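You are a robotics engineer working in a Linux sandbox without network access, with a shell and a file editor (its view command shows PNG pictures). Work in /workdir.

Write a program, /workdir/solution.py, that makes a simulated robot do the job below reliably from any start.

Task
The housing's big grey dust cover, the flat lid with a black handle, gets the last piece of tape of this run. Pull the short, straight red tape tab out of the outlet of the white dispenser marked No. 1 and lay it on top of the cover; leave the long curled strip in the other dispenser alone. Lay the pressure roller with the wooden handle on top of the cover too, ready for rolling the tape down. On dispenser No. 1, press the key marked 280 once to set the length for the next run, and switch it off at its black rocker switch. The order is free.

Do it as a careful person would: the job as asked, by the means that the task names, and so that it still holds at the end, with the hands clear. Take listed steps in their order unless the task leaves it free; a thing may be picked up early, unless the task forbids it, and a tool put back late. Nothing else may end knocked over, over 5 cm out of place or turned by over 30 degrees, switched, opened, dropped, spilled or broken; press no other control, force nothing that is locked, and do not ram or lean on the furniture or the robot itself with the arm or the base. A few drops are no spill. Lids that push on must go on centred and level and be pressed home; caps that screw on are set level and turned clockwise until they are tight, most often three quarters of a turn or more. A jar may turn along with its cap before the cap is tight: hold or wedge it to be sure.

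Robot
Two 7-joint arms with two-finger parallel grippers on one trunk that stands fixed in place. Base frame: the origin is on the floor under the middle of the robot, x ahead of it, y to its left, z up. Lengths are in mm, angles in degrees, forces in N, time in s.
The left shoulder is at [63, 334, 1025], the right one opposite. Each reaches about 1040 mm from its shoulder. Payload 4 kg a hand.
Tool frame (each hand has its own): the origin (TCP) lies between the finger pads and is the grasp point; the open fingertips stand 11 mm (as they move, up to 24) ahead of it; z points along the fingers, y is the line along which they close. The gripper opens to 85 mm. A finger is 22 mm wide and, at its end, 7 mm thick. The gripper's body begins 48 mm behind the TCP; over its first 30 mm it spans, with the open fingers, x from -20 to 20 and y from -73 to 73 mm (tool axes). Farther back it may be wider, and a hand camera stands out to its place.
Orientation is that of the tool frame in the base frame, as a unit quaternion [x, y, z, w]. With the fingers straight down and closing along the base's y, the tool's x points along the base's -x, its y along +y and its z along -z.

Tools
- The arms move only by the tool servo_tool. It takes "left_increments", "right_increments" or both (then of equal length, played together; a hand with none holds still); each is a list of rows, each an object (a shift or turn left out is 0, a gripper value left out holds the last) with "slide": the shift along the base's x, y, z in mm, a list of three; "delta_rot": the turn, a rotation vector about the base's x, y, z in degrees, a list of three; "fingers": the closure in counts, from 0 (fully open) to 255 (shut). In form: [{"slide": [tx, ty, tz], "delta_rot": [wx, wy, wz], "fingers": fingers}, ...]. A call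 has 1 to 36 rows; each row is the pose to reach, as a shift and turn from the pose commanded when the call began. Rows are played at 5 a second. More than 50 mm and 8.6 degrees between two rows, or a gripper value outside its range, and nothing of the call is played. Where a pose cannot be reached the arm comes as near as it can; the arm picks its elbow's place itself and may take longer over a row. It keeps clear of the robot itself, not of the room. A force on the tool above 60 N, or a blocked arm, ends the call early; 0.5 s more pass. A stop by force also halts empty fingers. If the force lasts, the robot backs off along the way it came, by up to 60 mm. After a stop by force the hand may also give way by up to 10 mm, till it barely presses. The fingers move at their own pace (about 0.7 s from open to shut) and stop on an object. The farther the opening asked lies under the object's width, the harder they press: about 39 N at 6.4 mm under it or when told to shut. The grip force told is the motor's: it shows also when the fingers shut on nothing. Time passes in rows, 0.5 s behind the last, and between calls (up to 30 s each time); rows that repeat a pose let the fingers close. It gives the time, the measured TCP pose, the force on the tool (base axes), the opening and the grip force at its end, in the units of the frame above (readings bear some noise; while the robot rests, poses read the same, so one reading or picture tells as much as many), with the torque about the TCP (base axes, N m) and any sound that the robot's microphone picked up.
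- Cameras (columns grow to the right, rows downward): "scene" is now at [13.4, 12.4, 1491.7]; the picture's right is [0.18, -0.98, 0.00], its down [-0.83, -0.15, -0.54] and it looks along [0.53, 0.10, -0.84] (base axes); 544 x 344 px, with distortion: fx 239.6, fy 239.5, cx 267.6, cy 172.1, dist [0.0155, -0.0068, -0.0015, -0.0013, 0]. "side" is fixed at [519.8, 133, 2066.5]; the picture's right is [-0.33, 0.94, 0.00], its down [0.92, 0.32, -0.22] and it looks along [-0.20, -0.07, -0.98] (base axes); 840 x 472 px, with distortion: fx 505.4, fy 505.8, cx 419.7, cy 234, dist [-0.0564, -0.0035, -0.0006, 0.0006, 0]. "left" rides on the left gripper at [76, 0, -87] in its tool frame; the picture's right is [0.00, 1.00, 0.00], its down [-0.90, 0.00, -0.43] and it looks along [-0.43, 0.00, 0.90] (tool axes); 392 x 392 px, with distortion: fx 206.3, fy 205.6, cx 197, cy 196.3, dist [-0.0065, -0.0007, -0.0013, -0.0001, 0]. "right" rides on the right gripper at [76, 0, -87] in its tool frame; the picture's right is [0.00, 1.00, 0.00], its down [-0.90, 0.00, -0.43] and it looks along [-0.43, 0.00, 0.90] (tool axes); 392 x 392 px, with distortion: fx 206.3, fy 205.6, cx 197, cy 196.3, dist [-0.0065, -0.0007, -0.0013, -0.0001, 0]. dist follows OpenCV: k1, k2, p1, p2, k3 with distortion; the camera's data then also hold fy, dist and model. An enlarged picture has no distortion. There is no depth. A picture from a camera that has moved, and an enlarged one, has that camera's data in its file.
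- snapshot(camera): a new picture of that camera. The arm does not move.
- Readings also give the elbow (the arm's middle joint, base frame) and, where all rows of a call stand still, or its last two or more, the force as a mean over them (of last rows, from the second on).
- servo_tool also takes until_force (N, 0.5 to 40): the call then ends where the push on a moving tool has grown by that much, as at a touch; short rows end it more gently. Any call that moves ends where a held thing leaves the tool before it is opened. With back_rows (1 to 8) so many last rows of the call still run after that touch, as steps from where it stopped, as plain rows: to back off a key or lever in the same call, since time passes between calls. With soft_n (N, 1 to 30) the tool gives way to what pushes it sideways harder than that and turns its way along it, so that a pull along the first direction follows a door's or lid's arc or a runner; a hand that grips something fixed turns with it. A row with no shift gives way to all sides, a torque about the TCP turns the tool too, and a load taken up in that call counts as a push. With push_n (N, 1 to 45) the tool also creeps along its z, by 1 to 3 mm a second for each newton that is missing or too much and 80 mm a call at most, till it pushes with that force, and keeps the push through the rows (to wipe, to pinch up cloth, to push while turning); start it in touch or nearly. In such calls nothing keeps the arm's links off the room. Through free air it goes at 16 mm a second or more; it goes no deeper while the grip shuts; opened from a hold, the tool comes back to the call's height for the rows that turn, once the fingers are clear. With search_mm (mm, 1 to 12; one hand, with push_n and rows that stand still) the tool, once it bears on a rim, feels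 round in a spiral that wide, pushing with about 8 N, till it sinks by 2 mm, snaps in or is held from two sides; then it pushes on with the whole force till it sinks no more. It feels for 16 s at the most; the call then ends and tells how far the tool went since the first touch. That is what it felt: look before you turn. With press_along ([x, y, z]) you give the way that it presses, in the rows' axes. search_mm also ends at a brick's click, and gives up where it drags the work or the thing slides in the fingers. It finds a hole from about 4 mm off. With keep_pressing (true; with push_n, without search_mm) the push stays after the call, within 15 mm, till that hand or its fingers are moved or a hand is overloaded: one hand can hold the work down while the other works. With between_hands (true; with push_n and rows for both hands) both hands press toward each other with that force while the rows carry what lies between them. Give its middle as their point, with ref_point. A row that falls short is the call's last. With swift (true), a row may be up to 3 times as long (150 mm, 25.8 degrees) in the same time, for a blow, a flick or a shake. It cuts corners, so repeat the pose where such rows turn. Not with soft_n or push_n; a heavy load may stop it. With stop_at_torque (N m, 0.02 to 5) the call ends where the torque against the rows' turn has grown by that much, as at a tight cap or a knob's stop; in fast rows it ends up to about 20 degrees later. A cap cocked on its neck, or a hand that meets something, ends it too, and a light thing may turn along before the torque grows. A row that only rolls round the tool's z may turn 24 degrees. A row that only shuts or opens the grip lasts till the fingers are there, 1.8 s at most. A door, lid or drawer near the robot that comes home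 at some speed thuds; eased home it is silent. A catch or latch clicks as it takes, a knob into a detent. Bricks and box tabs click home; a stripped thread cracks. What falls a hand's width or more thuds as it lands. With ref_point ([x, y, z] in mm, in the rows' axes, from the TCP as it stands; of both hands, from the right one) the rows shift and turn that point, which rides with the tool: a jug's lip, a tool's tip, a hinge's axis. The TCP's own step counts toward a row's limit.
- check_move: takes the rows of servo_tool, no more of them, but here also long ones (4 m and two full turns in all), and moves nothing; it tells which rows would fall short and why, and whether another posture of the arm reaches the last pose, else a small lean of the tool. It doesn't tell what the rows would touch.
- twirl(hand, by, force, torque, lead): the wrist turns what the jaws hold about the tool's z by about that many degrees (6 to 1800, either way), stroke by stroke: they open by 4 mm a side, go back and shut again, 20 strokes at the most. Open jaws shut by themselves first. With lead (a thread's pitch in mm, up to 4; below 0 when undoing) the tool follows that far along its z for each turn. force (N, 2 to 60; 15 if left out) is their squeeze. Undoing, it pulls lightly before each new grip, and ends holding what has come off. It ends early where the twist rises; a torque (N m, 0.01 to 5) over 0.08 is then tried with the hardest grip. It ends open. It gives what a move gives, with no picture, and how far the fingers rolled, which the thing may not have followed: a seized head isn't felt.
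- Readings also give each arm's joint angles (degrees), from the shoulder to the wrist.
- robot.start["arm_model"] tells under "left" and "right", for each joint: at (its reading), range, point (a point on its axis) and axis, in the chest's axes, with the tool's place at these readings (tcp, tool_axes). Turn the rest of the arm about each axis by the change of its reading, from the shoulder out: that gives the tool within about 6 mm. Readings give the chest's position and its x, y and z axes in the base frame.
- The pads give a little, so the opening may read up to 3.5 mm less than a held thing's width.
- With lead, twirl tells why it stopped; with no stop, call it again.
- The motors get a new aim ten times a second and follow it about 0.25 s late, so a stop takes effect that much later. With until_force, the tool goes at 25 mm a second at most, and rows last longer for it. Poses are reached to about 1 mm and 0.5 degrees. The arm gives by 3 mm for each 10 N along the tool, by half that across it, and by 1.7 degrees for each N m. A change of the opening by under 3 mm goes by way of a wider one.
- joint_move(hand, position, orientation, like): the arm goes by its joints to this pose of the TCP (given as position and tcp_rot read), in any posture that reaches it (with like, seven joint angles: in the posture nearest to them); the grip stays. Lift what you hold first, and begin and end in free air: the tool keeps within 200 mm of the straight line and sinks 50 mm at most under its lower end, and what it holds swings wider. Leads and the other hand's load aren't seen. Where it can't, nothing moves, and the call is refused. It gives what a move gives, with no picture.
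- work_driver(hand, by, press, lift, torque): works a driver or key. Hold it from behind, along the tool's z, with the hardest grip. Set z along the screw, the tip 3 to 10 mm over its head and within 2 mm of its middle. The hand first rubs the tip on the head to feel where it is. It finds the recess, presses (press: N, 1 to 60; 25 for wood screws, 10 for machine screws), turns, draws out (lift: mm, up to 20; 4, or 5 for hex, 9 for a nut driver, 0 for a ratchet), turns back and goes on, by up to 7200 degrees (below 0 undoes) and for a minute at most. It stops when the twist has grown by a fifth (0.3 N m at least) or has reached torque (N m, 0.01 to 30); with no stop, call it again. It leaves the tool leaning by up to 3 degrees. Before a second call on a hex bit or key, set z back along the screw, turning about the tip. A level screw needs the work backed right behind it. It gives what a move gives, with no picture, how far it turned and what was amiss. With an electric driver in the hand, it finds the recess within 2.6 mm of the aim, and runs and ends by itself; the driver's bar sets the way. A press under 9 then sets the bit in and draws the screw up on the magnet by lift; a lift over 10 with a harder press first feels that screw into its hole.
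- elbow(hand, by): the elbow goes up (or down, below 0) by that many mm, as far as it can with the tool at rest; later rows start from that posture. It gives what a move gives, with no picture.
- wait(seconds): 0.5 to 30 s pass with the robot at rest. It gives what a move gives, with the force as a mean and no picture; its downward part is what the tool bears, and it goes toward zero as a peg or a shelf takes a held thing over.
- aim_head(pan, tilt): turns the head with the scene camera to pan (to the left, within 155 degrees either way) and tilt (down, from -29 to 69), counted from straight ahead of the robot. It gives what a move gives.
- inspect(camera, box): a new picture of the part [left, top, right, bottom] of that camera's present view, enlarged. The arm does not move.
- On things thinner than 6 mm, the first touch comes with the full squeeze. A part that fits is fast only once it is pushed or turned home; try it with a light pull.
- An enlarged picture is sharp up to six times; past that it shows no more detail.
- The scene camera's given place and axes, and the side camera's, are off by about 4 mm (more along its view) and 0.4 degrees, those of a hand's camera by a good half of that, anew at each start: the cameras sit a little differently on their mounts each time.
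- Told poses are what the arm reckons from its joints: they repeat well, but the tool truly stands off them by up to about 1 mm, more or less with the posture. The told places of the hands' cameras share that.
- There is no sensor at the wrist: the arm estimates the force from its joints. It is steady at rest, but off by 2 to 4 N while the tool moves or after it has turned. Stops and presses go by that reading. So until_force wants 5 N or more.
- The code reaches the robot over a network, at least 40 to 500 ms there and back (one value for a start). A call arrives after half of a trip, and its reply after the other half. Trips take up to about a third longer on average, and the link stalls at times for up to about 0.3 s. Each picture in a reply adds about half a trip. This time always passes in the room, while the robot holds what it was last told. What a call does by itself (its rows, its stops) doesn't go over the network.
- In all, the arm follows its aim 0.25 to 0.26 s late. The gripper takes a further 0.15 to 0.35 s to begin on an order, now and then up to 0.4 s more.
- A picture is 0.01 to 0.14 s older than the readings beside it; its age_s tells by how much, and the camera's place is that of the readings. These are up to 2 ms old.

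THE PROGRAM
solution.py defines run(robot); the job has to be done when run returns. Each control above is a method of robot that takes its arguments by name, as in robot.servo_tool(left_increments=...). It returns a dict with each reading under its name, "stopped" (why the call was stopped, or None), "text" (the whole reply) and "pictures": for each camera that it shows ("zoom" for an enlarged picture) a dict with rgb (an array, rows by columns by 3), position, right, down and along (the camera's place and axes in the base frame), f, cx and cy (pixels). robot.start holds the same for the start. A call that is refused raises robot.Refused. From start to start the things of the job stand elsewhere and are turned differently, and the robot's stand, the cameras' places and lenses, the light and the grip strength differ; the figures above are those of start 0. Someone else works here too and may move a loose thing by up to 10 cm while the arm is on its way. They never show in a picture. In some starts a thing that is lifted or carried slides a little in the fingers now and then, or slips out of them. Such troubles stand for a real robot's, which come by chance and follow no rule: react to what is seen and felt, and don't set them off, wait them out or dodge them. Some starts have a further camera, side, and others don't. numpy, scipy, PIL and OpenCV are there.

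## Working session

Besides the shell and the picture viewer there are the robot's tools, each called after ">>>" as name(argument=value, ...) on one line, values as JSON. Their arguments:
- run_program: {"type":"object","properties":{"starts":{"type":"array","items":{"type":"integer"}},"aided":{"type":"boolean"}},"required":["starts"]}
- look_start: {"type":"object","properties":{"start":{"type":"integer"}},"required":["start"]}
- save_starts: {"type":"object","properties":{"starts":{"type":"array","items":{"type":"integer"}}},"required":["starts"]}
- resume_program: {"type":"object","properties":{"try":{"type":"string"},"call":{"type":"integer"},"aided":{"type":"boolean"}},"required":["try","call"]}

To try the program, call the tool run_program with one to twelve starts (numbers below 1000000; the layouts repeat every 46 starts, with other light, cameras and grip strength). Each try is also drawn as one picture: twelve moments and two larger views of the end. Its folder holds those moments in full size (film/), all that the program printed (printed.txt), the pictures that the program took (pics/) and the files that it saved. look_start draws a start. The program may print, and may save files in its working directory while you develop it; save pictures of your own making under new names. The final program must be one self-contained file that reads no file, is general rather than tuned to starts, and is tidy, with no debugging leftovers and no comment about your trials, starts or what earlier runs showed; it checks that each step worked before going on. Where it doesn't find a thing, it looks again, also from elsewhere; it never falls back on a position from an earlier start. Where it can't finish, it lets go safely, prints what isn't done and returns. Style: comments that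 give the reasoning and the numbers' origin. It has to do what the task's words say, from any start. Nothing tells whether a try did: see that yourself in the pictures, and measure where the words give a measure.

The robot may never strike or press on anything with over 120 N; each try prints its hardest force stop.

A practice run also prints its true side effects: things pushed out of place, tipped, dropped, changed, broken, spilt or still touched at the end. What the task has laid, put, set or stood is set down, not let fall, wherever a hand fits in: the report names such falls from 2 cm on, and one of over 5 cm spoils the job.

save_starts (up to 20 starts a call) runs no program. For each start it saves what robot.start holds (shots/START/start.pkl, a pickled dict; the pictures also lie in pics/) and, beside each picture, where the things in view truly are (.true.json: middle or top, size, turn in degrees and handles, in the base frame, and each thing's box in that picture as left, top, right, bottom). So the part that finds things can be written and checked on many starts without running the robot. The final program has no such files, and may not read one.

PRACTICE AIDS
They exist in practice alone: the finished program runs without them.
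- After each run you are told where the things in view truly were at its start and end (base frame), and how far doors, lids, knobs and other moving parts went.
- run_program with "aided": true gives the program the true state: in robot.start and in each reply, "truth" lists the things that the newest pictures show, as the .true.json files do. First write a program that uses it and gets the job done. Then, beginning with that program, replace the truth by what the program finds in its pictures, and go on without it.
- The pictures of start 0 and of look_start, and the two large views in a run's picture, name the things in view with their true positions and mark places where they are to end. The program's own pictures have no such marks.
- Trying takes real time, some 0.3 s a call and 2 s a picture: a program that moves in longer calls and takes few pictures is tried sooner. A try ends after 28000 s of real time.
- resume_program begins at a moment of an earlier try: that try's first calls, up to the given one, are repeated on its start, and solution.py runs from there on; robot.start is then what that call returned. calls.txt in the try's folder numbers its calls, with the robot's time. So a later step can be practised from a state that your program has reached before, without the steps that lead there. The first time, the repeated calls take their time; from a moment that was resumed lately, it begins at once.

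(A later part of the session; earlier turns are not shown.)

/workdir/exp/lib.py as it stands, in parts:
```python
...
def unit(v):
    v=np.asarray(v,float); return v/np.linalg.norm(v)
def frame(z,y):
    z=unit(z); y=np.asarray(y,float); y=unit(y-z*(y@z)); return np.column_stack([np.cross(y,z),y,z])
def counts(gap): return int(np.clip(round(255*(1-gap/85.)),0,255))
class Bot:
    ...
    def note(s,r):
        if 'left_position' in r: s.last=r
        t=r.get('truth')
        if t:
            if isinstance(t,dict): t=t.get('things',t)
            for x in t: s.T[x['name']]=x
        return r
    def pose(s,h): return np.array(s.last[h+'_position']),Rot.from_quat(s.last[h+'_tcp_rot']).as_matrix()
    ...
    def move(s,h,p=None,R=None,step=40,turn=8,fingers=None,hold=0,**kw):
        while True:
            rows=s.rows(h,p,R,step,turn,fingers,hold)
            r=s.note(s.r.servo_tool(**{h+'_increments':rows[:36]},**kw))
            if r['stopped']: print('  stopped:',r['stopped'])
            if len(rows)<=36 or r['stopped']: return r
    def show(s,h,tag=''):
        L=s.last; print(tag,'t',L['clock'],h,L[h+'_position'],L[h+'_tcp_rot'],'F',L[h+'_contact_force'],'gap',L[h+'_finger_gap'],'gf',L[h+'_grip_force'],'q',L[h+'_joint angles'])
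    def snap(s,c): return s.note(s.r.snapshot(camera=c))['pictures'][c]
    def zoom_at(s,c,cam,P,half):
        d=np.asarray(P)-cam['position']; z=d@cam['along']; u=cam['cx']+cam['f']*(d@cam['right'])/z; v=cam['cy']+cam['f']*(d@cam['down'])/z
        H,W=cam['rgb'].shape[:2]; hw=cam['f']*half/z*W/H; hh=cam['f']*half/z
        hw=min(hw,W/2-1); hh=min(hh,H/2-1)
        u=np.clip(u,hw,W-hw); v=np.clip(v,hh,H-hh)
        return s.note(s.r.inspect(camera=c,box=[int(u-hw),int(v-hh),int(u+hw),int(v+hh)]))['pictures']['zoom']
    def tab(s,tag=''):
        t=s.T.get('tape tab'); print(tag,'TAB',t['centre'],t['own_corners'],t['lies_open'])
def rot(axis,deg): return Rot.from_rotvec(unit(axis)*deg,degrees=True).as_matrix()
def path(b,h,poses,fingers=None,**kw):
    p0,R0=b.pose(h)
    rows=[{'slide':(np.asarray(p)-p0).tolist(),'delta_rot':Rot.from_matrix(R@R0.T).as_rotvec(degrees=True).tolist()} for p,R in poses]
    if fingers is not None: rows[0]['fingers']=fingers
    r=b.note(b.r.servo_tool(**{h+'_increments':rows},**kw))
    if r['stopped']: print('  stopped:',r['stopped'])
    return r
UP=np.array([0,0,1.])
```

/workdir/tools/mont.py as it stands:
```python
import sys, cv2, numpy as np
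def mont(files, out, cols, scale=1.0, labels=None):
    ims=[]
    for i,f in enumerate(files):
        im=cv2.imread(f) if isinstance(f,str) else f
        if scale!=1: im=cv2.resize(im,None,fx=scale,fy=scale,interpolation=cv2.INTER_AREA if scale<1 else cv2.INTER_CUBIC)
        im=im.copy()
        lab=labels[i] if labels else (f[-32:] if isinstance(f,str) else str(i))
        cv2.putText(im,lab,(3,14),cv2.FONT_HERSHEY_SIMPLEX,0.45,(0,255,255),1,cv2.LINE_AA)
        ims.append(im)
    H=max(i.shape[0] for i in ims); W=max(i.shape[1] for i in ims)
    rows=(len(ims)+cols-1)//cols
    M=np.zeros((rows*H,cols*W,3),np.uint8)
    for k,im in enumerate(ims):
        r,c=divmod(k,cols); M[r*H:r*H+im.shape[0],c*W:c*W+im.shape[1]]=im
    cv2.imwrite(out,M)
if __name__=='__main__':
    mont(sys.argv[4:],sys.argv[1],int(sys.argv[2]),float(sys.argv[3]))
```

View /workdir/tmp/a.png

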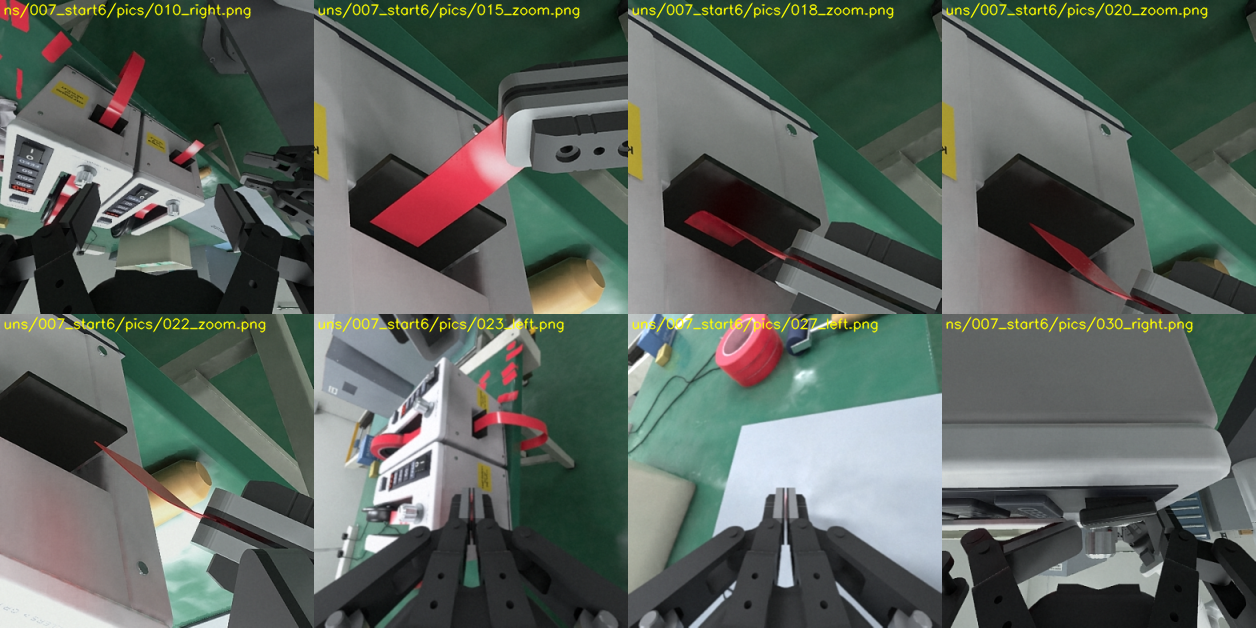

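```bash
cd /workdir; cat > exp/e5.py <<'E'
def run(robot):
    b=Bot(robot)
    v=unit([-0.13,0.99,0]); u=np.cross(v,[0,0,1]); G=np.array([464,187,783.])
    a=45
    z=np.cos(np.radians(a))*u-np.sin(np.radians(a))*v
    R=frame(z,[0,0,-1]); Et=np.array([-9.7,0,22.7])
    Ro=frame([0,0.5,-0.87],[-1,0,0])
    b.move('right',[330,-300,1120],frame([0,0,-1],[-1,1,0]))
    b.move('right',[490,0,1120],Ro)
    b.move('right',[490,70,930],Ro)
    b.move('right',[490,90,835],Ro); b.show('right')
    C=b.snap('right'); S=b.snap('scene')
    def look(tag):
        b.zoom_at('right',C,G+UP*20,45); b.tab(tag); b.show('left')
    look('start')
    L=48; T=G+u*19
    def at(psi,k,pitch):
        Rp=rot(v,pitch)@R
        return T+L*k*(-u*np.cos(np.radians(psi))+UP*np.sin(np.radians(psi)))-Rp@Et,Rp
    b.move('left',*at(66,1.0,60),step=8); look(66)
    for psi,k,pitch in ((55,.97,65),(40,.95,70),(25,.93,75),(15,.915,80),(8,.91,80)):
        b.move('left',*at(psi,k,pitch),step=3); look(psi)
    for gap in (10,20,30,45):
        b.move('left',fingers=counts(gap)); look(gap)
    b.move('left',b.pose('left')[0]-u*15,step=3); look('back')
    b.move('left',b.pose('left')[0]+UP*40,step=10); look('up')
    b.zoom_at('scene',S,G,60)
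E
cat exp/lib.py exp/e5.py > solution.py
```

```text
(no output)
```

>>> resume_program(try="007_start6", call=22, aided=true)

```text
start 6: the program ran to its end; ended at 69 s after 32 calls; force stops 0; side effects: none; picture: runs/008_start6/film.png
truly, at the start (base frame, mm): tape tab middle [311.0, -259.0, 859.0], its own corners [[280.0, -253.0, 856.0], [283.0, -273.0, 856.0], [342.0, -265.0, 860.0], [339.0, -245.0, 860.0]], 100% lying open; dust cover middle [484.0, 387.0, 806.0], turned 86.0 degrees; pressure roller middle [432.0, -105.0, 793.0], turned 0.0 degrees; first dispenser short length key middle [425.0, -302.0, 936.0], slid to -0.0 (shut 0.0, open 2.0); first dispenser power switch middle [362.0, -311.0, 939.0], turned to 7.0 degrees (shut -7.0, open 7.0); first dispenser roller knob middle [358.0, -253.0, 946.0], turned to 70.0 degrees (shut -70.0, open 70.0); first dispenser tab length key middle [406.0, -305.0, 936.0], slid to -0.0 (shut 0.0, open 2.0); first dispenser feed key middle [387.0, -307.0, 936.0], slid to -0.0 (shut 0.0, open 2.0); first dispenser long length key middle [444.0, -300.0, 936.0], slid to -0.0 (shut 0.0, open 2.0); first dispenser mode switch middle [498.0, -293.0, 939.0], turned to -7.0 degrees (shut -7.0, open 7.0); second dispenser roller knob middle [376.0, -393.0, 946.0], turned to 70.0 degrees (shut -70.0, open 70.0); first dispenser reel hub middle [515.0, -238.0, 910.0], turned to 0.0 degrees (shut 0.0, open 360.0); second dispenser power switch middle [380.0, -451.0, 939.0], turned to 7.0 degrees (shut -7.0, open 7.0); second dispenser tab length key middle [424.0, -445.0, 936.0], slid to -0.0 (shut 0.0, open 2.0); second dispenser feed key middle [405.0, -447.0, 936.0], slid to -0.0 (shut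 0.0, open 2.0); second dispenser short length key middle [443.0, -442.0, 936.0], slid to -0.0 (shut 0.0, open 2.0)
truly, at the end (base frame, mm): tape tab middle [456.0, 186.0, 784.0], its own corners [[425.0, 191.0, 783.0], [428.0, 171.0, 783.0], [487.0, 180.0, 784.0], [484.0, 200.0, 784.0]], 100% lying open; dust cover middle [484.0, 387.0, 806.0], turned 86.0 degrees; pressure roller middle [432.0, -105.0, 793.0], turned 0.0 degrees; first dispenser short length key middle [425.0, -302.0, 936.0], slid to -0.0 (shut 0.0, open 2.0); first dispenser power switch middle [362.0, -311.0, 939.0], turned to 7.0 degrees (shut -7.0, open 7.0); pressure roller wheel middle [512.0, -105.0, 797.0], turned to 4.0 degrees (shut 0.0, open 360.0); tape roll middle [615.0, -117.0, 830.0], turned -10.0 degrees; first dispenser reel hub middle [515.0, -238.0, 910.0], turned to 0.0 degrees (shut 0.0, open 360.0); tape roll middle [616.0, -119.0, 810.0], turned -50.0 degrees; tape roll middle [615.0, -121.0, 790.0], turned -90.0 degrees; first dispenser roller knob middle [358.0, -253.0, 946.0], turned to 70.0 degrees (shut -70.0, open 70.0); first dispenser mode switch middle [498.0, -293.0, 939.0], turned to -7.0 degrees (shut -7.0, open 7.0); first tape dispenser middle [433.0, -259.0, 857.0], turned -82.0 degrees; first dispenser long length key middle [444.0, -300.0, 936.0], slid to -0.0 (shut 0.0, open 2.0); first dispenser tab length key middle [406.0, -305.0, 936.0], slid to -0.0 (shut 0.0, open 2.0); first dispenser feed key middle [387.0, -307.0, 936.0], slid to -0.0 (shut 0.0, open 2.0)
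truly, parts that move: first dispenser short length key slides from 0 (shut) to 2 (open) mm: -0 at the start, -0 to -0 on the way, -0 at the end; first dispenser power switch turns from -7 (shut) to 7 (open) degrees: 7 at the start, 7 to 7 on the way, 7 at the end; first dispenser roller knob turns from -70 (shut) to 70 (open) degrees: 70 at the start, 70 to 70 on the way, 70 at the end; first dispenser tab length key slides from 0 (shut) to 2 (open) mm: -0 at the start, -0 to -0 on the way, -0 at the end; first dispenser feed key slides from 0 (shut) to 2 (open) mm: -0 at the start, -0 to -0 on the way, -0 at the end; first dispenser long length key slides from 0 (shut) to 2 (open) mm: -0 at the start, -0 to -0 on the way, -0 at the end; first dispenser mode switch turns from -7 (shut) to 7 (open) degrees: -7 at the start, -7 to -7 on the way, -7 at the end; second dispenser roller knob turns from -70 (shut) to 70 (open) degrees: 70 at the start, 70 to 70 on the way, 70 at the end
8, -41.2]
25 TAB [459.0, 187.0, 795.0] [[438.0, 194.0, 814.0], [441.0, 174.0, 814.0], [487.0, 180.0, 784.0], [484.0, 200.0, 784.0]] 0.93
 t 53.8 left [435.9, 192.9, 824.1] [0.654, -0.643, 0.365, 0.16] F [2.3, -1.2, -1.3] gap 1.2 gf 26.7 q [-53.2, 59.3, -58.3, 133.1, 147.4, 0.8, -42.2]
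15 TAB [458.0, 186.0, 790.0] [[438.0, 193.0, 807.0], [440.0, 173.0, 806.0], [487.0, 180.0, 784.0], [484.0, 200.0, 784.0]] 0.94
 t 55.6 left [436.2, 192.6, 816.2] [0.67, -0.632, 0.339, 0.192] F [1.0, -2.0, -0.8] gap 1.2 gf 27.2 q [-49.8, 56.9, -53.2, 129.7, 145.2, -6.3, -44.1]
8 TAB [457.0, 186.0, 787.0] [[436.0, 193.0, 802.0], [439.0, 173.0, 801.0], [486.0, 180.0, 784.0], [483.0, 200.0, 784.0]] 0.98
 t 57.1 left [434.9, 192.2, 811.7] [0.67, -0.632, 0.339, 0.191] F [2.4, -1.2, -0.1] gap 1.2 gf 26.6 q [-49.9, 58.0, -53.4, 130.1, 145.3, -5.0, -43.5]
10 TAB [456.0, 186.0, 787.0] [[432.0, 191.0, 799.0], [434.0, 173.0, 799.0], [486.0, 180.0, 784.0], [483.0, 200.0, 784.0]] 1.0
 t 58.9 left [433.8, 191.7, 811.7] [0.67, -0.632, 0.339, 0.191] F [-0.3, -0.8, 0.8] gap 10.3 gf 0.1 q [-49.9, 58.1, -53.5, 130.3, 145.2, -4.9, -43.5]
20 TAB [456.0, 186.0, 787.0] [[427.0, 191.0, 797.0], [430.0, 172.0, 796.0], [487.0, 180.0, 784.0], [483.0, 200.0, 784.0]] 1.0
 t 60.7 left [434.1, 191.9, 811.6] [0.67, -0.632, 0.339, 0.191] F [-0.3, -1.0, 0.0] gap 20.4 gf 0.0 q [-49.9, 58.0, -53.5, 130.2, 145.2, -4.9, -43.5]
30 TAB [456.0, 186.0, 784.0] [[425.0, 191.0, 783.0], [428.0, 171.0, 783.0], [487.0, 180.0, 784.0], [484.0, 200.0, 784.0]] 1.0
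 t 62.4 left [434.1, 191.9, 811.6] [0.67, -0.632, 0.339, 0.191] F [-0.5, -1.2, 0.0] gap 30.5 gf 0.1 q [-49.9, 58.0, -53.5, 130.2, 145.2, -4.9, -43.5]
45 TAB [456.0, 186.0, 784.0] [[425.0, 191.0, 783.0], [428.0, 171.0, 783.0], [487.0, 180.0, 784.0], [484.0, 200.0, 784.0]] 1.0
 t 64.2 left [434.1, 191.9, 811.6] [0.67, -0.632, 0.339, 0.191] F [-0.7, -1.2, -0.2] gap 45.1 gf 0.1 q [-49.9, 58.0, -53.5, 130.2, 145.2, -4.9, -43.5]
back TAB [456.0, 186.0, 784.0] [[425.0, 191.0, 783.0], [428.0, 171.0, 783.0], [487.0, 180.0, 784.0], [484.0, 200.0, 784.0]] 1.0
 t 66.3 left [418.9, 189.5, 812.1] [0.67, -0.632, 0.339, 0.191] F [-1.6, -1.1, -1.0] gap 45.1 gf 0.0 q [-51.3, 58.9, -55.1, 133.0, 144.8, -2.0, -42.7]
up TAB [456.0, 186.0, 784.0] [[425.0, 191.0, 783.0], [428.0, 171.0, 783.0], [487.0, 180.0, 784.0], [484.0, 200.0, 784.0]] 1.0
 t 68.3 left [418.8, 190.1, 852.2] [0.671, -0.632, 0.339, 0.19] F [-0.9, -0.1, -1.1] gap 45.1 gf 0.1 q [-52.2, 49.8, -56.1, 132.5, 141.5, -9.6, -44.8]
```

```bash
cd /workdir; P=runs/008_start6/pics; python3 tools/mont.py tmp/a.png 5 0.7 $(ls $P/*zoom.png | tail -14 | head -13)
```

```text
(no output)
```

View /workdir/tmp/a.png

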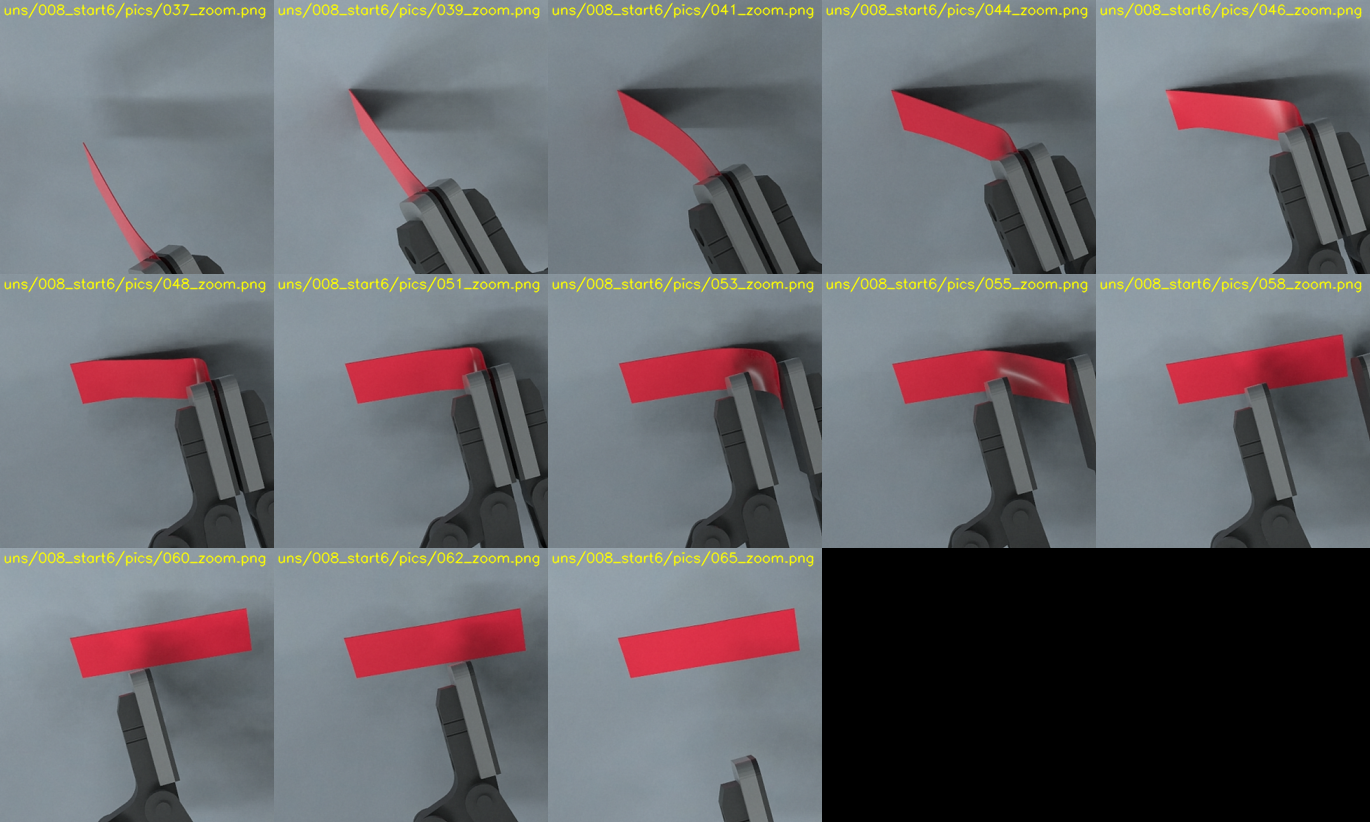

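```bash
cd /workdir; python3 - <<'E'
import json,glob
for s in range(20):
    T={}
    for f in glob.glob(f'/workdir/shots/{s}/pics/*.true.json'):
        for t in json.load(open(f))['things']: T[t['name']]=t
    r=T['pressure roller']
    print(s,r['tilt'],r['foot_top_z'],r['size'],[T.get('first dispenser '+n,{}).get('now') for n in ('mode switch','roller knob')], T['dust cover']['foot_top_z'],T['dust cover']['tilt'],end=' | ')
E
cat > exp/e6.py <<'E'
def run(robot):
    b=Bot(robot)
    ax=b.T['first dispenser power switch']['axis']; v=-unit(ax); u=np.cross(v,[0,0,1])
    sw=np.array(b.T['first dispenser power switch']['centre']); key=np.array(b.T['first dispenser short length key']['centre'])
    rol=b.T['pressure roller']; cov=b.T['dust cover']
    S=b.snap('scene'); b.zoom_at('scene',S,rol['centre'],120)
    R=frame([0,0,-1],u)
    b.move('right',key+UP*130,R,fingers=255); b.show('right'); C=b.snap('right'); b.zoom_at('right',C,key,85)
    b.move('right',key+UP*100+u*80,R); C=b.snap('right'); b.zoom_at('right',C,key+u*100,35)
    R=frame([0,0,-1],-u)
    b.move('right',key+UP*130,frame([0,0,-1],v)); 
    b.move('right',key+UP*130,R); b.show('right'); C=b.snap('right'); b.zoom_at('right',C,key,85)
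    b.move('right',key+UP*36,R); b.show('right'); C=b.snap('right')
    rows=[{'slide':[0,0,-1.5*k]} for k in range(1,13)]+[{'slide':[0,0,8]},{'slide':[0,0,8]}]
    rows=[{'slide':[0,0,-1.5*k]} for k in range(1,13)]
    r=b.note(robot.servo_tool(right_increments=rows,until_force=7)); print(r['stopped']); b.show('right'); print(r['text'][:200])
    b.move('right',key+UP*60,R); C=b.snap('right')
    q=sw+u*10
    b.move('right',q+UP*40,R); b.show('right'); C=b.snap('right')
    rows=[{'slide':[0,0,-1.5*k]} for k in range(1,15)]
    r=b.note(robot.servo_tool(right_increments=rows,until_force=7)); print(r['stopped']); b.show('right'); print(r['text'][:200])
    b.move('right',key+UP*130,R); C=b.snap('right'); b.zoom_at('right',C,key,85)
    # roller
    c=np.array(rol['centre']); d=np.array([np.cos(np.radians(rol['yaw'])),np.sin(np.radians(rol['yaw'])),0]); n=np.cross(UP,d); n*=np.sign(n[1])
    g=c-d*15; R=frame([0,0,-1],n)
    b.move('right',[g[0],g[1],1060],R,fingers=counts(50)); b.move('right',[g[0],g[1],920],R); b.snap('right')
    b.move('right',[g[0],g[1],780+24+2],R,step=20,until_force=8); b.show('right'); b.snap('right')
    b.move('right',fingers=255); b.show('right'); b.snap('right')
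    b.move('right',b.pose('right')[0]+UP*20,step=5); b.show('right'); b.snap('right'); print(b.T['pressure roller'])
    G=np.array(cov['centre'])+[0,-230,0]; G[2]=826
    b.move('right',G,step=25); b.show('right'); b.snap('right'); print(b.T['pressure roller'])
    b.move('right',G-UP*25,step=2,until_force=5); b.show('right'); print(b.T['pressure roller'])
    b.move('right',fingers=counts(50)); b.move('right',G+UP*80); b.snap('right')
E
cat exp/lib.py exp/e6.py > solution.py
```

```text
0 0 [780.0, 807.0] [172.0, 49.0, 26.0] [-7.0, 70.0] [780.0, 831.0] 0 | 1 0 [780.0, 807.0] [172.0, 49.0, 26.0] [-7.0, 70.0] [780.0, 831.0] 0 | 2 0 [780.0, 807.0] [172.0, 49.0, 26.0] [-7.0, 70.0] [780.0, 831.0] 0 | 3 0 [780.0, 807.0] [172.0, 49.0, 26.0] [-7.0, 70.0] [780.0, 831.0] 0 | 4 0 [780.0, 807.0] [172.0, 49.0, 26.0] [-7.0, 70.0] [780.0, 831.0] 0 | 5 0 [780.0, 807.0] [172.0, 49.0, 26.0] [-7.0, 70.0] [780.0, 831.0] 0 | 6 0 [780.0, 807.0] [172.0, 49.0, 26.0] [-7.0, 70.0] [780.0, 831.0] 0 | 7 0 [780.0, 807.0] [172.0, 49.0, 26.0] [-7.0, 70.0] [780.0, 831.0] 0 | 8 0 [780.0, 807.0] [172.0, 49.0, 26.0] [-7.0, 70.0] [780.0, 831.0] 0 | 9 0 [780.0, 807.0] [172.0, 49.0, 26.0] [-7.0, 70.0] [780.0, 831.0] 0 | 10 0 [780.0, 807.0] [172.0, 49.0, 26.0] [-7.0, 70.0] [780.0, 830.0] 0 | 11 0 [780.0, 807.0] [172.0, 49.0, 26.0] [-7.0, 70.0] [780.0, 831.0] 0 | 12 0 [780.0, 807.0] [172.0, 49.0, 26.0] [-7.0, 70.0] [780.0, 830.0] 0 | 13 5 [767.0, 810.0] [172.0, 49.0, 26.0] [-7.0, 70.0] [780.0, 831.0] 0 | 14 5 [767.0, 810.0] [172.0, 49.0, 26.0] [-7.0, 70.0] [780.0, 831.0] 0 | 15 0 [780.0, 807.0] [172.0, 49.0, 26.0] [-7.0, 70.0] [780.0, 831.0] 0 | 16 6 [766.0, 811.0] [172.0, 49.0, 26.0] [-7.0, 70.0] [780.0, 830.0] 0 | 17 0 [780.0, 807.0] [172.0, 49.0, 26.0] [-7.0, 70.0] [780.0, 831.0] 0 | 18 0 [780.0, 807.0]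 [172.0, 49.0, 26.0] [-7.0, 70.0] [780.0, 831.0] 0 | 19 0 [780.0, 807.0] [172.0, 49.0, 26.0] [-7.0, 70.0] [780.0, 831.0] 0 | 
```

>>> run_program(starts=[16], aided=true)

```text
start 16: the program ran to its end; ended at 44 s after 38 calls; force stops 0; side effects: none; picture: runs/009_start16/film.png
truly, at the start (base frame, mm): tape tab middle [311.0, -259.0, 859.0], its own corners [[280.0, -253.0, 856.0], [283.0, -273.0, 856.0], [342.0, -265.0, 860.0], [339.0, -245.0, 860.0]], 100% lying open; dust cover middle [480.0, 341.0, 805.0], turned -83.0 degrees; pressure roller middle [395.0, -110.0, 789.0], turned -166.0 degrees; first dispenser short length key middle [425.0, -302.0, 936.0], slid to -0.0 (shut 0.0, open 2.0); first dispenser power switch middle [362.0, -311.0, 939.0], turned to 7.0 degrees (shut -7.0, open 7.0); first dispenser roller knob middle [358.0, -253.0, 946.0], turned to 70.0 degrees (shut -70.0, open 70.0); first dispenser tab length key middle [406.0, -305.0, 936.0], slid to -0.0 (shut 0.0, open 2.0); first dispenser feed key middle [387.0, -307.0, 936.0], slid to -0.0 (shut 0.0, open 2.0); first dispenser long length key middle [444.0, -300.0, 936.0], slid to -0.0 (shut 0.0, open 2.0); first dispenser mode switch middle [498.0, -293.0, 939.0], turned to -7.0 degrees (shut -7.0, open 7.0); second dispenser roller knob middle [376.0, -393.0, 946.0], turned to 70.0 degrees (shut -70.0, open 70.0); first dispenser reel hub middle [515.0, -238.0, 910.0], turned to 0.0 degrees (shut 0.0, open 360.0); second dispenser tab length key middle [424.0, -445.0, 936.0], slid to -0.0 (shut 0.0, open 2.0); second dispenser short length key middle [443.0, -442.0, 936.0], slid to -0.0 (shut 0.0, open 2.0); second dispenser feed key middle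 [405.0, -447.0, 936.0], slid to -0.0 (shut 0.0, open 2.0); second dispenser power switch middle [380.0, -451.0, 939.0], turned to 7.0 degrees (shut -7.0, open 7.0)
truly, at the end (base frame, mm): tape tab middle [311.0, -259.0, 859.0], its own corners [[280.0, -253.0, 856.0], [283.0, -273.0, 856.0], [342.0, -265.0, 860.0], [339.0, -245.0, 860.0]], 100% lying open; dust cover middle [480.0, 341.0, 805.0], turned -83.0 degrees; pressure roller middle [466.0, 107.0, 796.0], turned -166.0 degrees; first dispenser short length key middle [425.0, -302.0, 936.0], slid to -0.0 (shut 0.0, open 2.0); first dispenser power switch middle [362.0, -311.0, 939.0], turned to 7.0 degrees (shut -7.0, open 7.0); pressure roller wheel middle [388.0, 88.0, 800.0], turned to 92.7 degrees (shut 0.0, open 360.0); tape roll middle [615.0, -117.0, 830.0], turned -10.0 degrees; tape roll middle [616.0, -119.0, 810.0], turned -50.0 degrees; tape roll middle [615.0, -121.0, 790.0], turned -90.0 degrees; first dispenser reel hub middle [515.0, -238.0, 910.0], turned to 0.0 degrees (shut 0.0, open 360.0); label pack middle [822.0, 231.0, 877.0], turned -101.0 degrees; first tape dispenser middle [433.0, -259.0, 857.0], turned -82.0 degrees; first dispenser roller knob middle [358.0, -253.0, 946.0], turned to 70.0 degrees (shut -70.0, open 70.0); first dispenser mode switch middle [498.0, -293.0, 939.0], turned to -7.0 degrees (shut -7.0, open 7.0); first dispenser long length key middle [444.0, -300.0, 936.0], slid to -0.0 (shut 0.0, open 2.0); first dispenser tab length key middle [406.0, -305.0, 936.0], slid to -0.0 (shut 0.0, open 2.0)
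truly, parts that move: first dispenser short length key slides from 0 (shut) to 2 (open) mm: -0 at the start, -0 to -0 on the way, -0 at the end; first dispenser power switch turns from -7 (shut) to 7 (open) degrees: 7 at the start, 7 to 7 on the way, 7 at the end; first dispenser roller knob turns from -70 (shut) to 70 (open) degrees: 70 at the start, 70 to 70 on the way, 70 at the end; first dispenser tab length key slides from 0 (shut) to 2 (open) mm: -0 at the start, -0 to -0 on the way, -0 at the end; first dispenser feed key slides from 0 (shut) to 2 (open) mm: -0 at the start, -0 to -0 on the way, -0 at the end; first dispenser long length key slides from 0 (shut) to 2 (open) mm: -0 at the start, -0 to -0 on the way, -0 at the end; first dispenser mode switch turns from -7 (shut) to 7 (open) degrees: -7 at the start, -7 to -7 on the way, -7 at the end; second dispenser roller knob turns from -70 (shut) to 70 (open) degrees: 70 at the start, 70 to 70 on the way, 70 at the end
[-0.556, 0.831, -0.001, 0.0] F [1.8, -0.9, -0.2] gap 0.0 gf 23.2 q [-37.3, 62.1, -123.1, 92.9, 56.4, 117.4, 175.2]
 t 12.5 right [423.3, -300.5, 1062.8] [-0.564, 0.826, -0.001, 0.0] F [2.0, -1.4, 0.3] gap 0.0 gf 23.3 q [-37.3, 62.4, -123.2, 93.6, 56.4, 117.2, 175.6]
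None
 t 15.8 right [422.9, -300.8, 1044.6] [-0.563, 0.827, -0.001, 0.0] F [0.8, -1.9, -0.7] gap 0.0 gf 23.3 q [-37.6, 64.0, -122.3, 96.3, 57.3, 115.5, 174.7]
clock: 15.8
left_position: [367.1, 83.2, 1169.3]
left_tcp_rot: [0.0, 1.0, 0.0, 0.0]
left_contact_force: [0.5, 0.4, 0.1]
left_wrist_torque: [-0.03, 0.07, -0.03]
left_finger_gap: 85.0
left_grip_force: 0
 t 17.9 right [418.8, -299.8, 1034.2] [-0.593, 0.805, -0.002, 0.003] F [0.7, -1.3, -0.6] gap 0.0 gf 23.6 q [-36.4, 66.9, -124.7, 98.8, 58.7, 117.2, 175.5]
None
 t 21.6 right [418.8, -299.2, 1013.2] [-0.593, 0.805, -0.001, 0.002] F [-1.2, 0.3, 0.1] gap 0.0 gf 23.7 q [-37.2, 68.1, -122.7, 101.5, 59.6, 114.6, 175.2]
clock: 21.6
left_position: [367.1, 83.2, 1169.3]
left_tcp_rot: [0.0, 1.0, 0.0, 0.0]
left_contact_force: [0.0, 0.6, 0.0]
left_wrist_torque: [-0.16, -0.2, 0.09]
left_finger_gap: 85.0
left_grip_force: 0.
 t 32.2 right [409.4, -106.9, 806.1] [-0.122, 0.993, 0.001, 0.0] F [-0.7, -0.4, 1.7] gap 49.9 gf 0.1 q [-9.8, 63.3, -76.6, 109.6, 67.9, 69.7, 101.4]
 t 33.9 right [409.5, -106.9, 806.2] [-0.122, 0.993, 0.001, 0.0] F [-0.6, -0.7, 1.4] gap 23.8 gf 28.8 q [-9.8, 63.3, -76.6, 109.7, 67.9, 69.6, 101.3]
 t 35.6 right [410.2, -106.8, 826.5] [-0.122, 0.993, 0.001, 0.001] F [1.1, -0.5, -1.4] gap 23.8 gf 28.8 q [-10.5, 61.4, -78.3, 108.7, 65.4, 71.1, 102.9]
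{'name': 'pressure roller', 'centre': [395.0, -110.0, 809.0], 'size': [172.0, 49.0, 26.0], 'yaw': -167.0, 'tilt': 6, 'foot_top_z': [786.0, 831.0]}
 t 38.4 right [478.6, 111.0, 825.3] [-0.122, 0.993, 0.0, 0.0] F [-0.8, -1.2, -3.2] gap 23.8 gf 29.1 q [20.8, 71.0, -72.2, 64.8, 65.2, 82.9, 112.9]
{'name': 'pressure roller', 'centre': [465.0, 107.0, 808.0], 'size': [172.0, 49.0, 26.0], 'yaw': -167.0, 'tilt': 6, 'foot_top_z': [785.0, 830.0]}
  stopped: stopped in row 10 (right hand): the force on the tool changed by as much as was asked; the commanded pose now lies on the row's line, as far along as the tool got
 t 41.3 right [480.1, 111.2, 811.5] [-0.122, 0.993, 0.001, 0.0] F [0.0, 0.4, 1.0] gap 23.0 gf 28.2 q [20.8, 71.9, -71.4, 65.3, 65.6, 81.6, 112.7]
{'name': 'pressure roller', 'centre': [465.0, 108.0, 797.0], 'size': [172.0, 49.0, 26.0], 'yaw': -167.0, 'tilt': 3, 'foot_top_z': [781.0, 812.0]}
```

```bash
cd /workdir; head -3 runs/009_start16/printed.txt; P=runs/009_start16/pics; ls $P | grep png | tr '\n' ' '; python3 tools/mont.py tmp/a.png 4 1 $(ls $P/*.png | grep -v /000_ | grep -v scene | sed -n '1p;2p;3p;5p;7p;13p;14p;16p')
```

```text
 t 3.3 right [425.1, -301.3, 1066.2] [0.659, 0.752, -0.001, -0.002] F [-3.4, 0.4, 2.1] gap 0.0 gf 23.4 q [-36.0, 13.4, -50.2, 92.7, 10.3, 79.0, 82.1]
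 t 11.2 right [424.4, -301.4, 1065.8] [-0.556, 0.831, -0.001, 0.0] F [1.8, -0.9, -0.2] gap 0.0 gf 23.2 q [-37.3, 62.1, -123.1, 92.9, 56.4, 117.4, 175.2]
 t 12.5 right [423.3, -300.5, 1062.8] [-0.564, 0.826, -0.001, 0.0] F [2.0, -1.4, 0.3] gap 0.0 gf 23.3 q [-37.3, 62.4, -123.2, 93.6, 56.4, 117.2, 175.6]
000_left.png 000_right.png 000_scene.png 000_side.png 001_scene.png 002_zoom.png 004_right.png 005_zoom.png 008_right.png 009_zoom.png 013_right.png 014_zoom.png 016_right.png 020_right.png 022_right.png 026_right.png 027_zoom.png 030_right.png 033_right.png 035_right.png 037_right.png 040_right.png 045_right.png 
```

View /workdir/tmp/a.png

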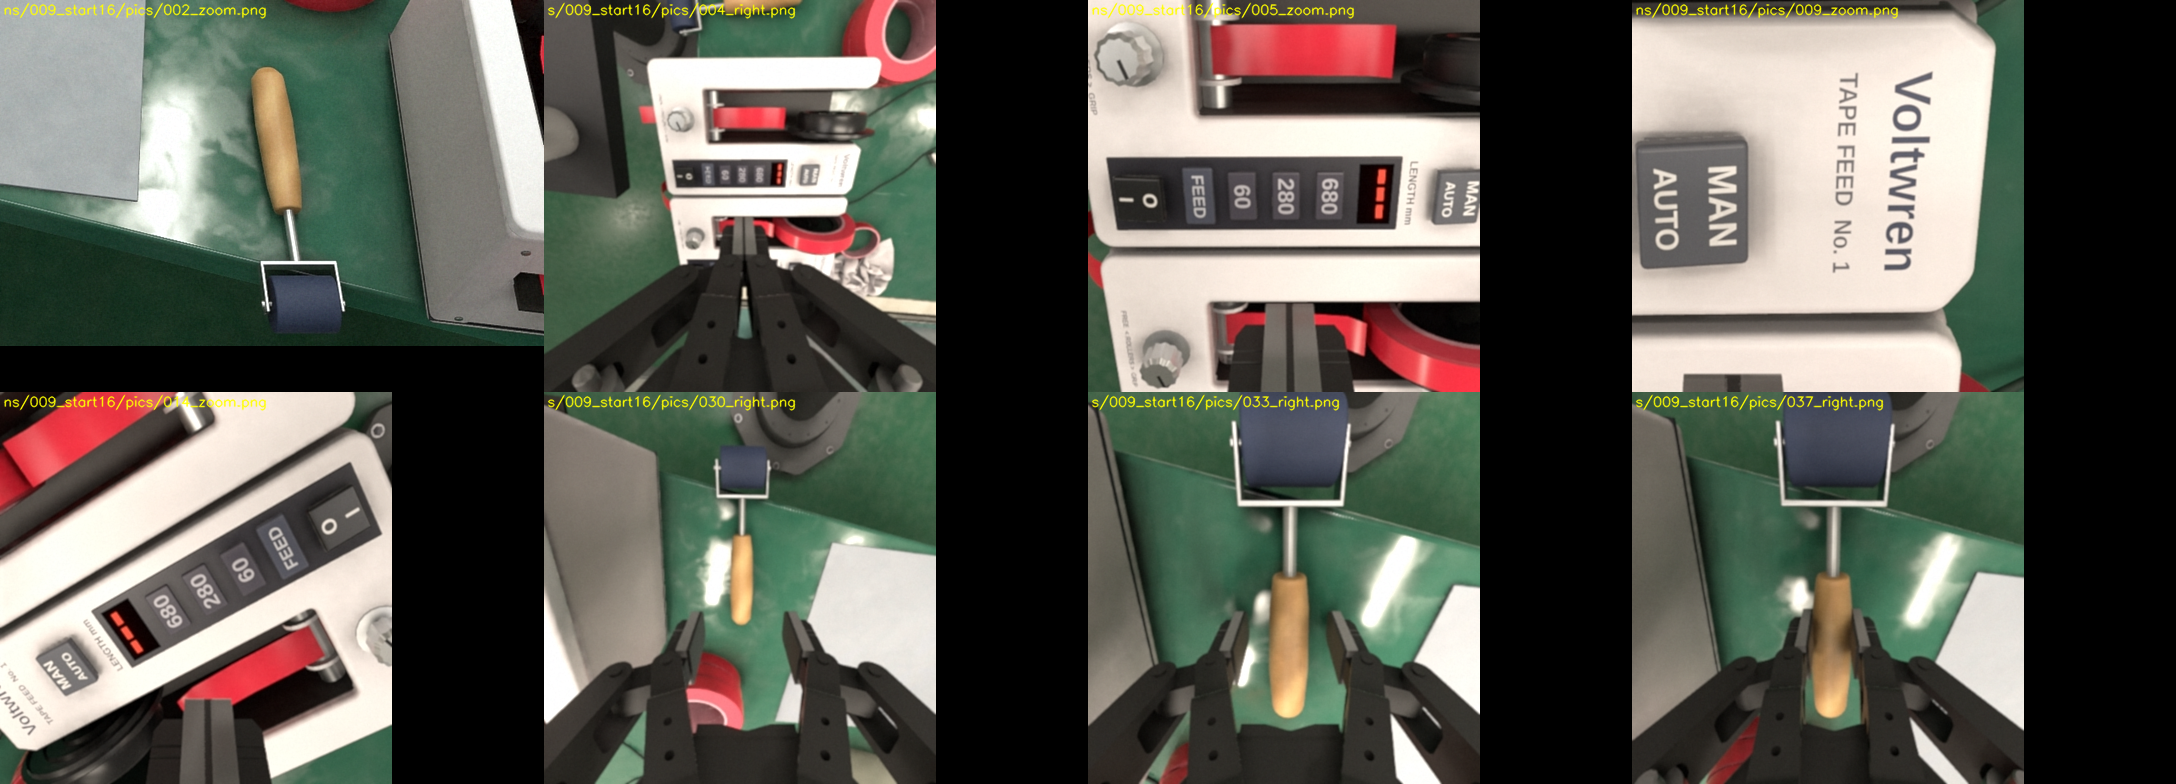

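```bash
cd /workdir; python3 - <<'E'
import pickle
for s in range(20):
    d=pickle.load(open(f'/workdir/shots/{s}/start.pkl','rb'))
    r=lambda v:[int(round(x)) for x in v]
    P=d['pictures']
    print(s,r(d['left_position']),r(d['left_joint angles']),r(d['right_position']),r(d['right_joint angles']),'f',int(P['scene']['f']),int(P['right']['f']),P['scene']['rgb'].shape[:2],P['right']['rgb'].shape[:2],r(P['scene']['position']), r(d['chest position']))
E
cat > tools/cam.py <<'E'
import json, cv2, numpy as np
def load(png):
    c=json.load(open(png[:-4]+'.json')); c['rgb']=cv2.imread(png)[:,:,::-1].copy()
    for k in ('position','right','down','along','dist'):
        if k in c: c[k]=np.array(c[k],float)
    return c
def project(c,P):
    d=np.asarray(P,float)-c['position']; z=d@c['along']; x=d@c['right']/z; y=d@c['down']/z
    if 'dist' in c:
        k1,k2,p1,p2,k3=c['dist']; r2=x*x+y*y; g=1+r2*(k1+r2*(k2+r2*k3))
        x,y=x*g+2*p1*x*y+p2*(r2+2*x*x), y*g+p1*(r2+2*y*y)+2*p2*x*y
    return np.stack([c['cx']+c['f']*x,c['cy']+c.get('fy',c['f'])*y],-1)
def rect(c,O,ex,ey,xr,yr,res):
    xs=np.arange(xr[0],xr[1],res); ys=np.arange(yr[0],yr[1],res)
    P=np.asarray(O)+xs[None,:,None]*np.asarray(ex)+ys[:,None,None]*np.asarray(ey)
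    m=project(c,P).astype(np.float32)
    return cv2.remap(c['rgb'],m[...,0],m[...,1],cv2.INTER_CUBIC)
E
python3 - <<'E'
import sys; sys.path.insert(0,'/workdir/tools')
from cam import *
P='/workdir/runs/009_start16/pics/'
a=np.radians(7.6); u=np.array([np.cos(a),np.sin(a),0]); v=np.array([-u[1],u[0],0])
O=np.array([425,-302.3,934.])
ims=[]
for n in ('004_right','005_zoom','009_zoom'):
    c=load(P+n+'.png')
    im=rect(c,O,-v,-u,(-130,40),(-130,110),0.25)[:,:,::-1].copy()
    for x in range(-130,40,10):
        cv2.line(im,((x+130)*4,0),((x+130)*4,8),(0,255,255),1); cv2.putText(im,str(-x),((x+130)*4-8,20),0,0.33,(255,0,0),1)
    for y in range(-130,110,10):
        cv2.line(im,(0,(y+130)*4),(8,(y+130)*4),(0,255,255),1); cv2.putText(im,str(-y),(9,(y+130)*4+4),0,0.33,(255,0,0),1)
    ims.append(im)
cv2.imwrite('/workdir/tmp/a.png',np.hstack(ims[:2]+[ims[2][:,360:]]))
E
```

```text
0 [372, 57, 1190] [39, 15, -2, 62, 1, 103, 138] [302, -224, 1238] [94, -12, 54, 76, 10, 110, 142] f 239 206 (344, 544) (392, 392) [13, 12, 1492] [0, 0, 1025]
1 [346, 147, 1169] [30, 4, -2, 80, 0, 96, 147] [345, -150, 1170] [22, 4, -11, 80, 1, 96, 147] f 224 206 (344, 544) (392, 392) [21, 12, 1501] [0, 0, 1025]
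2 [352, 132, 1170] [21, 6, -15, 78, 2, 96, 144] [401, -225, 1170] [133, -19, 92, 79, 19, 100, 143] f 214 206 (344, 544) (392, 392) [9, 21, 1489] [0, 0, 1025]
3 [357, 118, 1170] [32, 7, -4, 76, 0, 97, 144] [332, -177, 1233] [29, 2, 0, 70, 0, 108, 151] f 232 206 (344, 544) (392, 392) [7, 16, 1486] [0, 0, 1025]
4 [345, 150, 1169] [23, 4, -10, 80, 1, 96, 147] [343, -153, 1214] [31, 4, -1, 71, 0, 105, 148] f 238 206 (344, 544) (392, 392) [12, 21, 1493] [0, 0, 1025]
5 [356, 122, 1169] [33, 7, -2, 77, 0, 97, 145] [333, -175, 1222] [29, 2, 0, 72, 0, 106, 151] f 260 206 (344, 544) (392, 392) [9, 17, 1488] [0, 0, 1025]
6 [364, 96, 1169] [35, 10, -3, 73, 1, 97, 142] [389, -245, 1170] [-45, 15, -79, 78, 15, 98, 149] f 236 206 (344, 544) (392, 392) [10, 12, 1488] [0, 0, 1025]
7 [363, 97, 1169] [35, 10, -3, 73, 0, 97, 142] [393, -238, 1170] [-42, 15, -76, 78, 15, 98, 148] f 259 206 (344, 544) (392, 392) [16, 10, 1494] [0, 0, 1025]
8 [357, 119, 1169] [33, 7, -3, 76, 0, 97, 144] [345, -149, 1198] [32, 4, 0, 74, 0, 102, 148] f 288 206 (344, 544) (392, 392) [12, 21, 1493] [0, 0, 1025]
9 [350, 138, 1169] [27, 5, -7, 79, 1, 96, 146] [314, -207, 1231] [102, -10, 62, 76, 9, 108, 142] f 265 206 (344, 544) (392, 392) [22, 17, 1505] [0, 0, 1025]
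10 [366, 86, 1169] [34, 11, -6, 71, 1, 98, 140] [386, -249, 1170] [-47, 15, -80, 79, 15, 98, 150] f 264 206 (344, 544) (392, 392) [24, 17, 1508] [0, 0, 1025]
11 [371, 62, 1170] [38, 14, -4, 68, 1, 98, 139] [373, -268, 1169] [112, -18, 77, 85, 18, 99, 147] f 230 206 (344, 544) (392, 392) [9, 14, 1488] [0, 0, 1025]
12 [327, 187, 1237] [24, 1, -4, 70, 0, 109, 152] [349, -140, 1203] [32, 6, -2, 72, 0, 103, 147] f 224 206 (344, 544) (392, 392) [7, 25, 1489] [0, 0, 1025]
13 [354, 128, 1169] [32, 6, -3, 77, 0, 96, 145] [345, -151, 1169] [20, 4, -13, 80, 1, 96, 147] f 242 206 (344, 544) (392, 392) [7, 16, 1486] [0, 0, 1025]
14 [354, 128, 1170] [32, 6, -2, 77, 0, 97, 145] [392, -240, 1170] [-43, 15, -77, 78, 15, 98, 148] f 258 206 (344, 544) (392, 392) [19, 16, 1500] [0, 0, 1025]
15 [367, 84, 1169] [41, 11, 3, 71, -1, 98, 142] [398, -231, 1169] [-36, 14, -68, 77, 13, 98, 150] f 210 206 (344, 544) (392, 392) [28, 10, 1513] [0, 0, 1025]
16 [367, 83, 1169] [39, 11, 1, 71, 0, 98, 142] [397, -231, 1170] [-38, 16, -74, 77, 15, 98, 148] f 257 206 (344, 544) (392, 392) [18, 18, 1499] [0, 0, 1025]
17 [351, 136, 1169] [21, 6, -14, 78, 1, 96, 145] [386, -251, 1169] [124, -23, 78, 82, 24, 102, 139] f 213 206 (344, 544) (392, 392) [16, 10, 1495] [0, 0, 1025]
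18 [339, 162, 1169] [20, 2, -11, 82, 0, 96, 149] [337, -167, 1224] [31, 3, 1, 71, 0, 106, 150] f 220 206 (344, 544) (392, 392) [17, 16, 1496] [0, 0, 1025]
19 [355, 124, 1169] [33, 7, -2, 77, 0, 97, 145] [403, -220, 1169] [-32, 16, -68, 75, 15, 98, 147] f 276 206 (344, 544) (392, 392) [20, 11, 1499] [0, 0, 1025]
```

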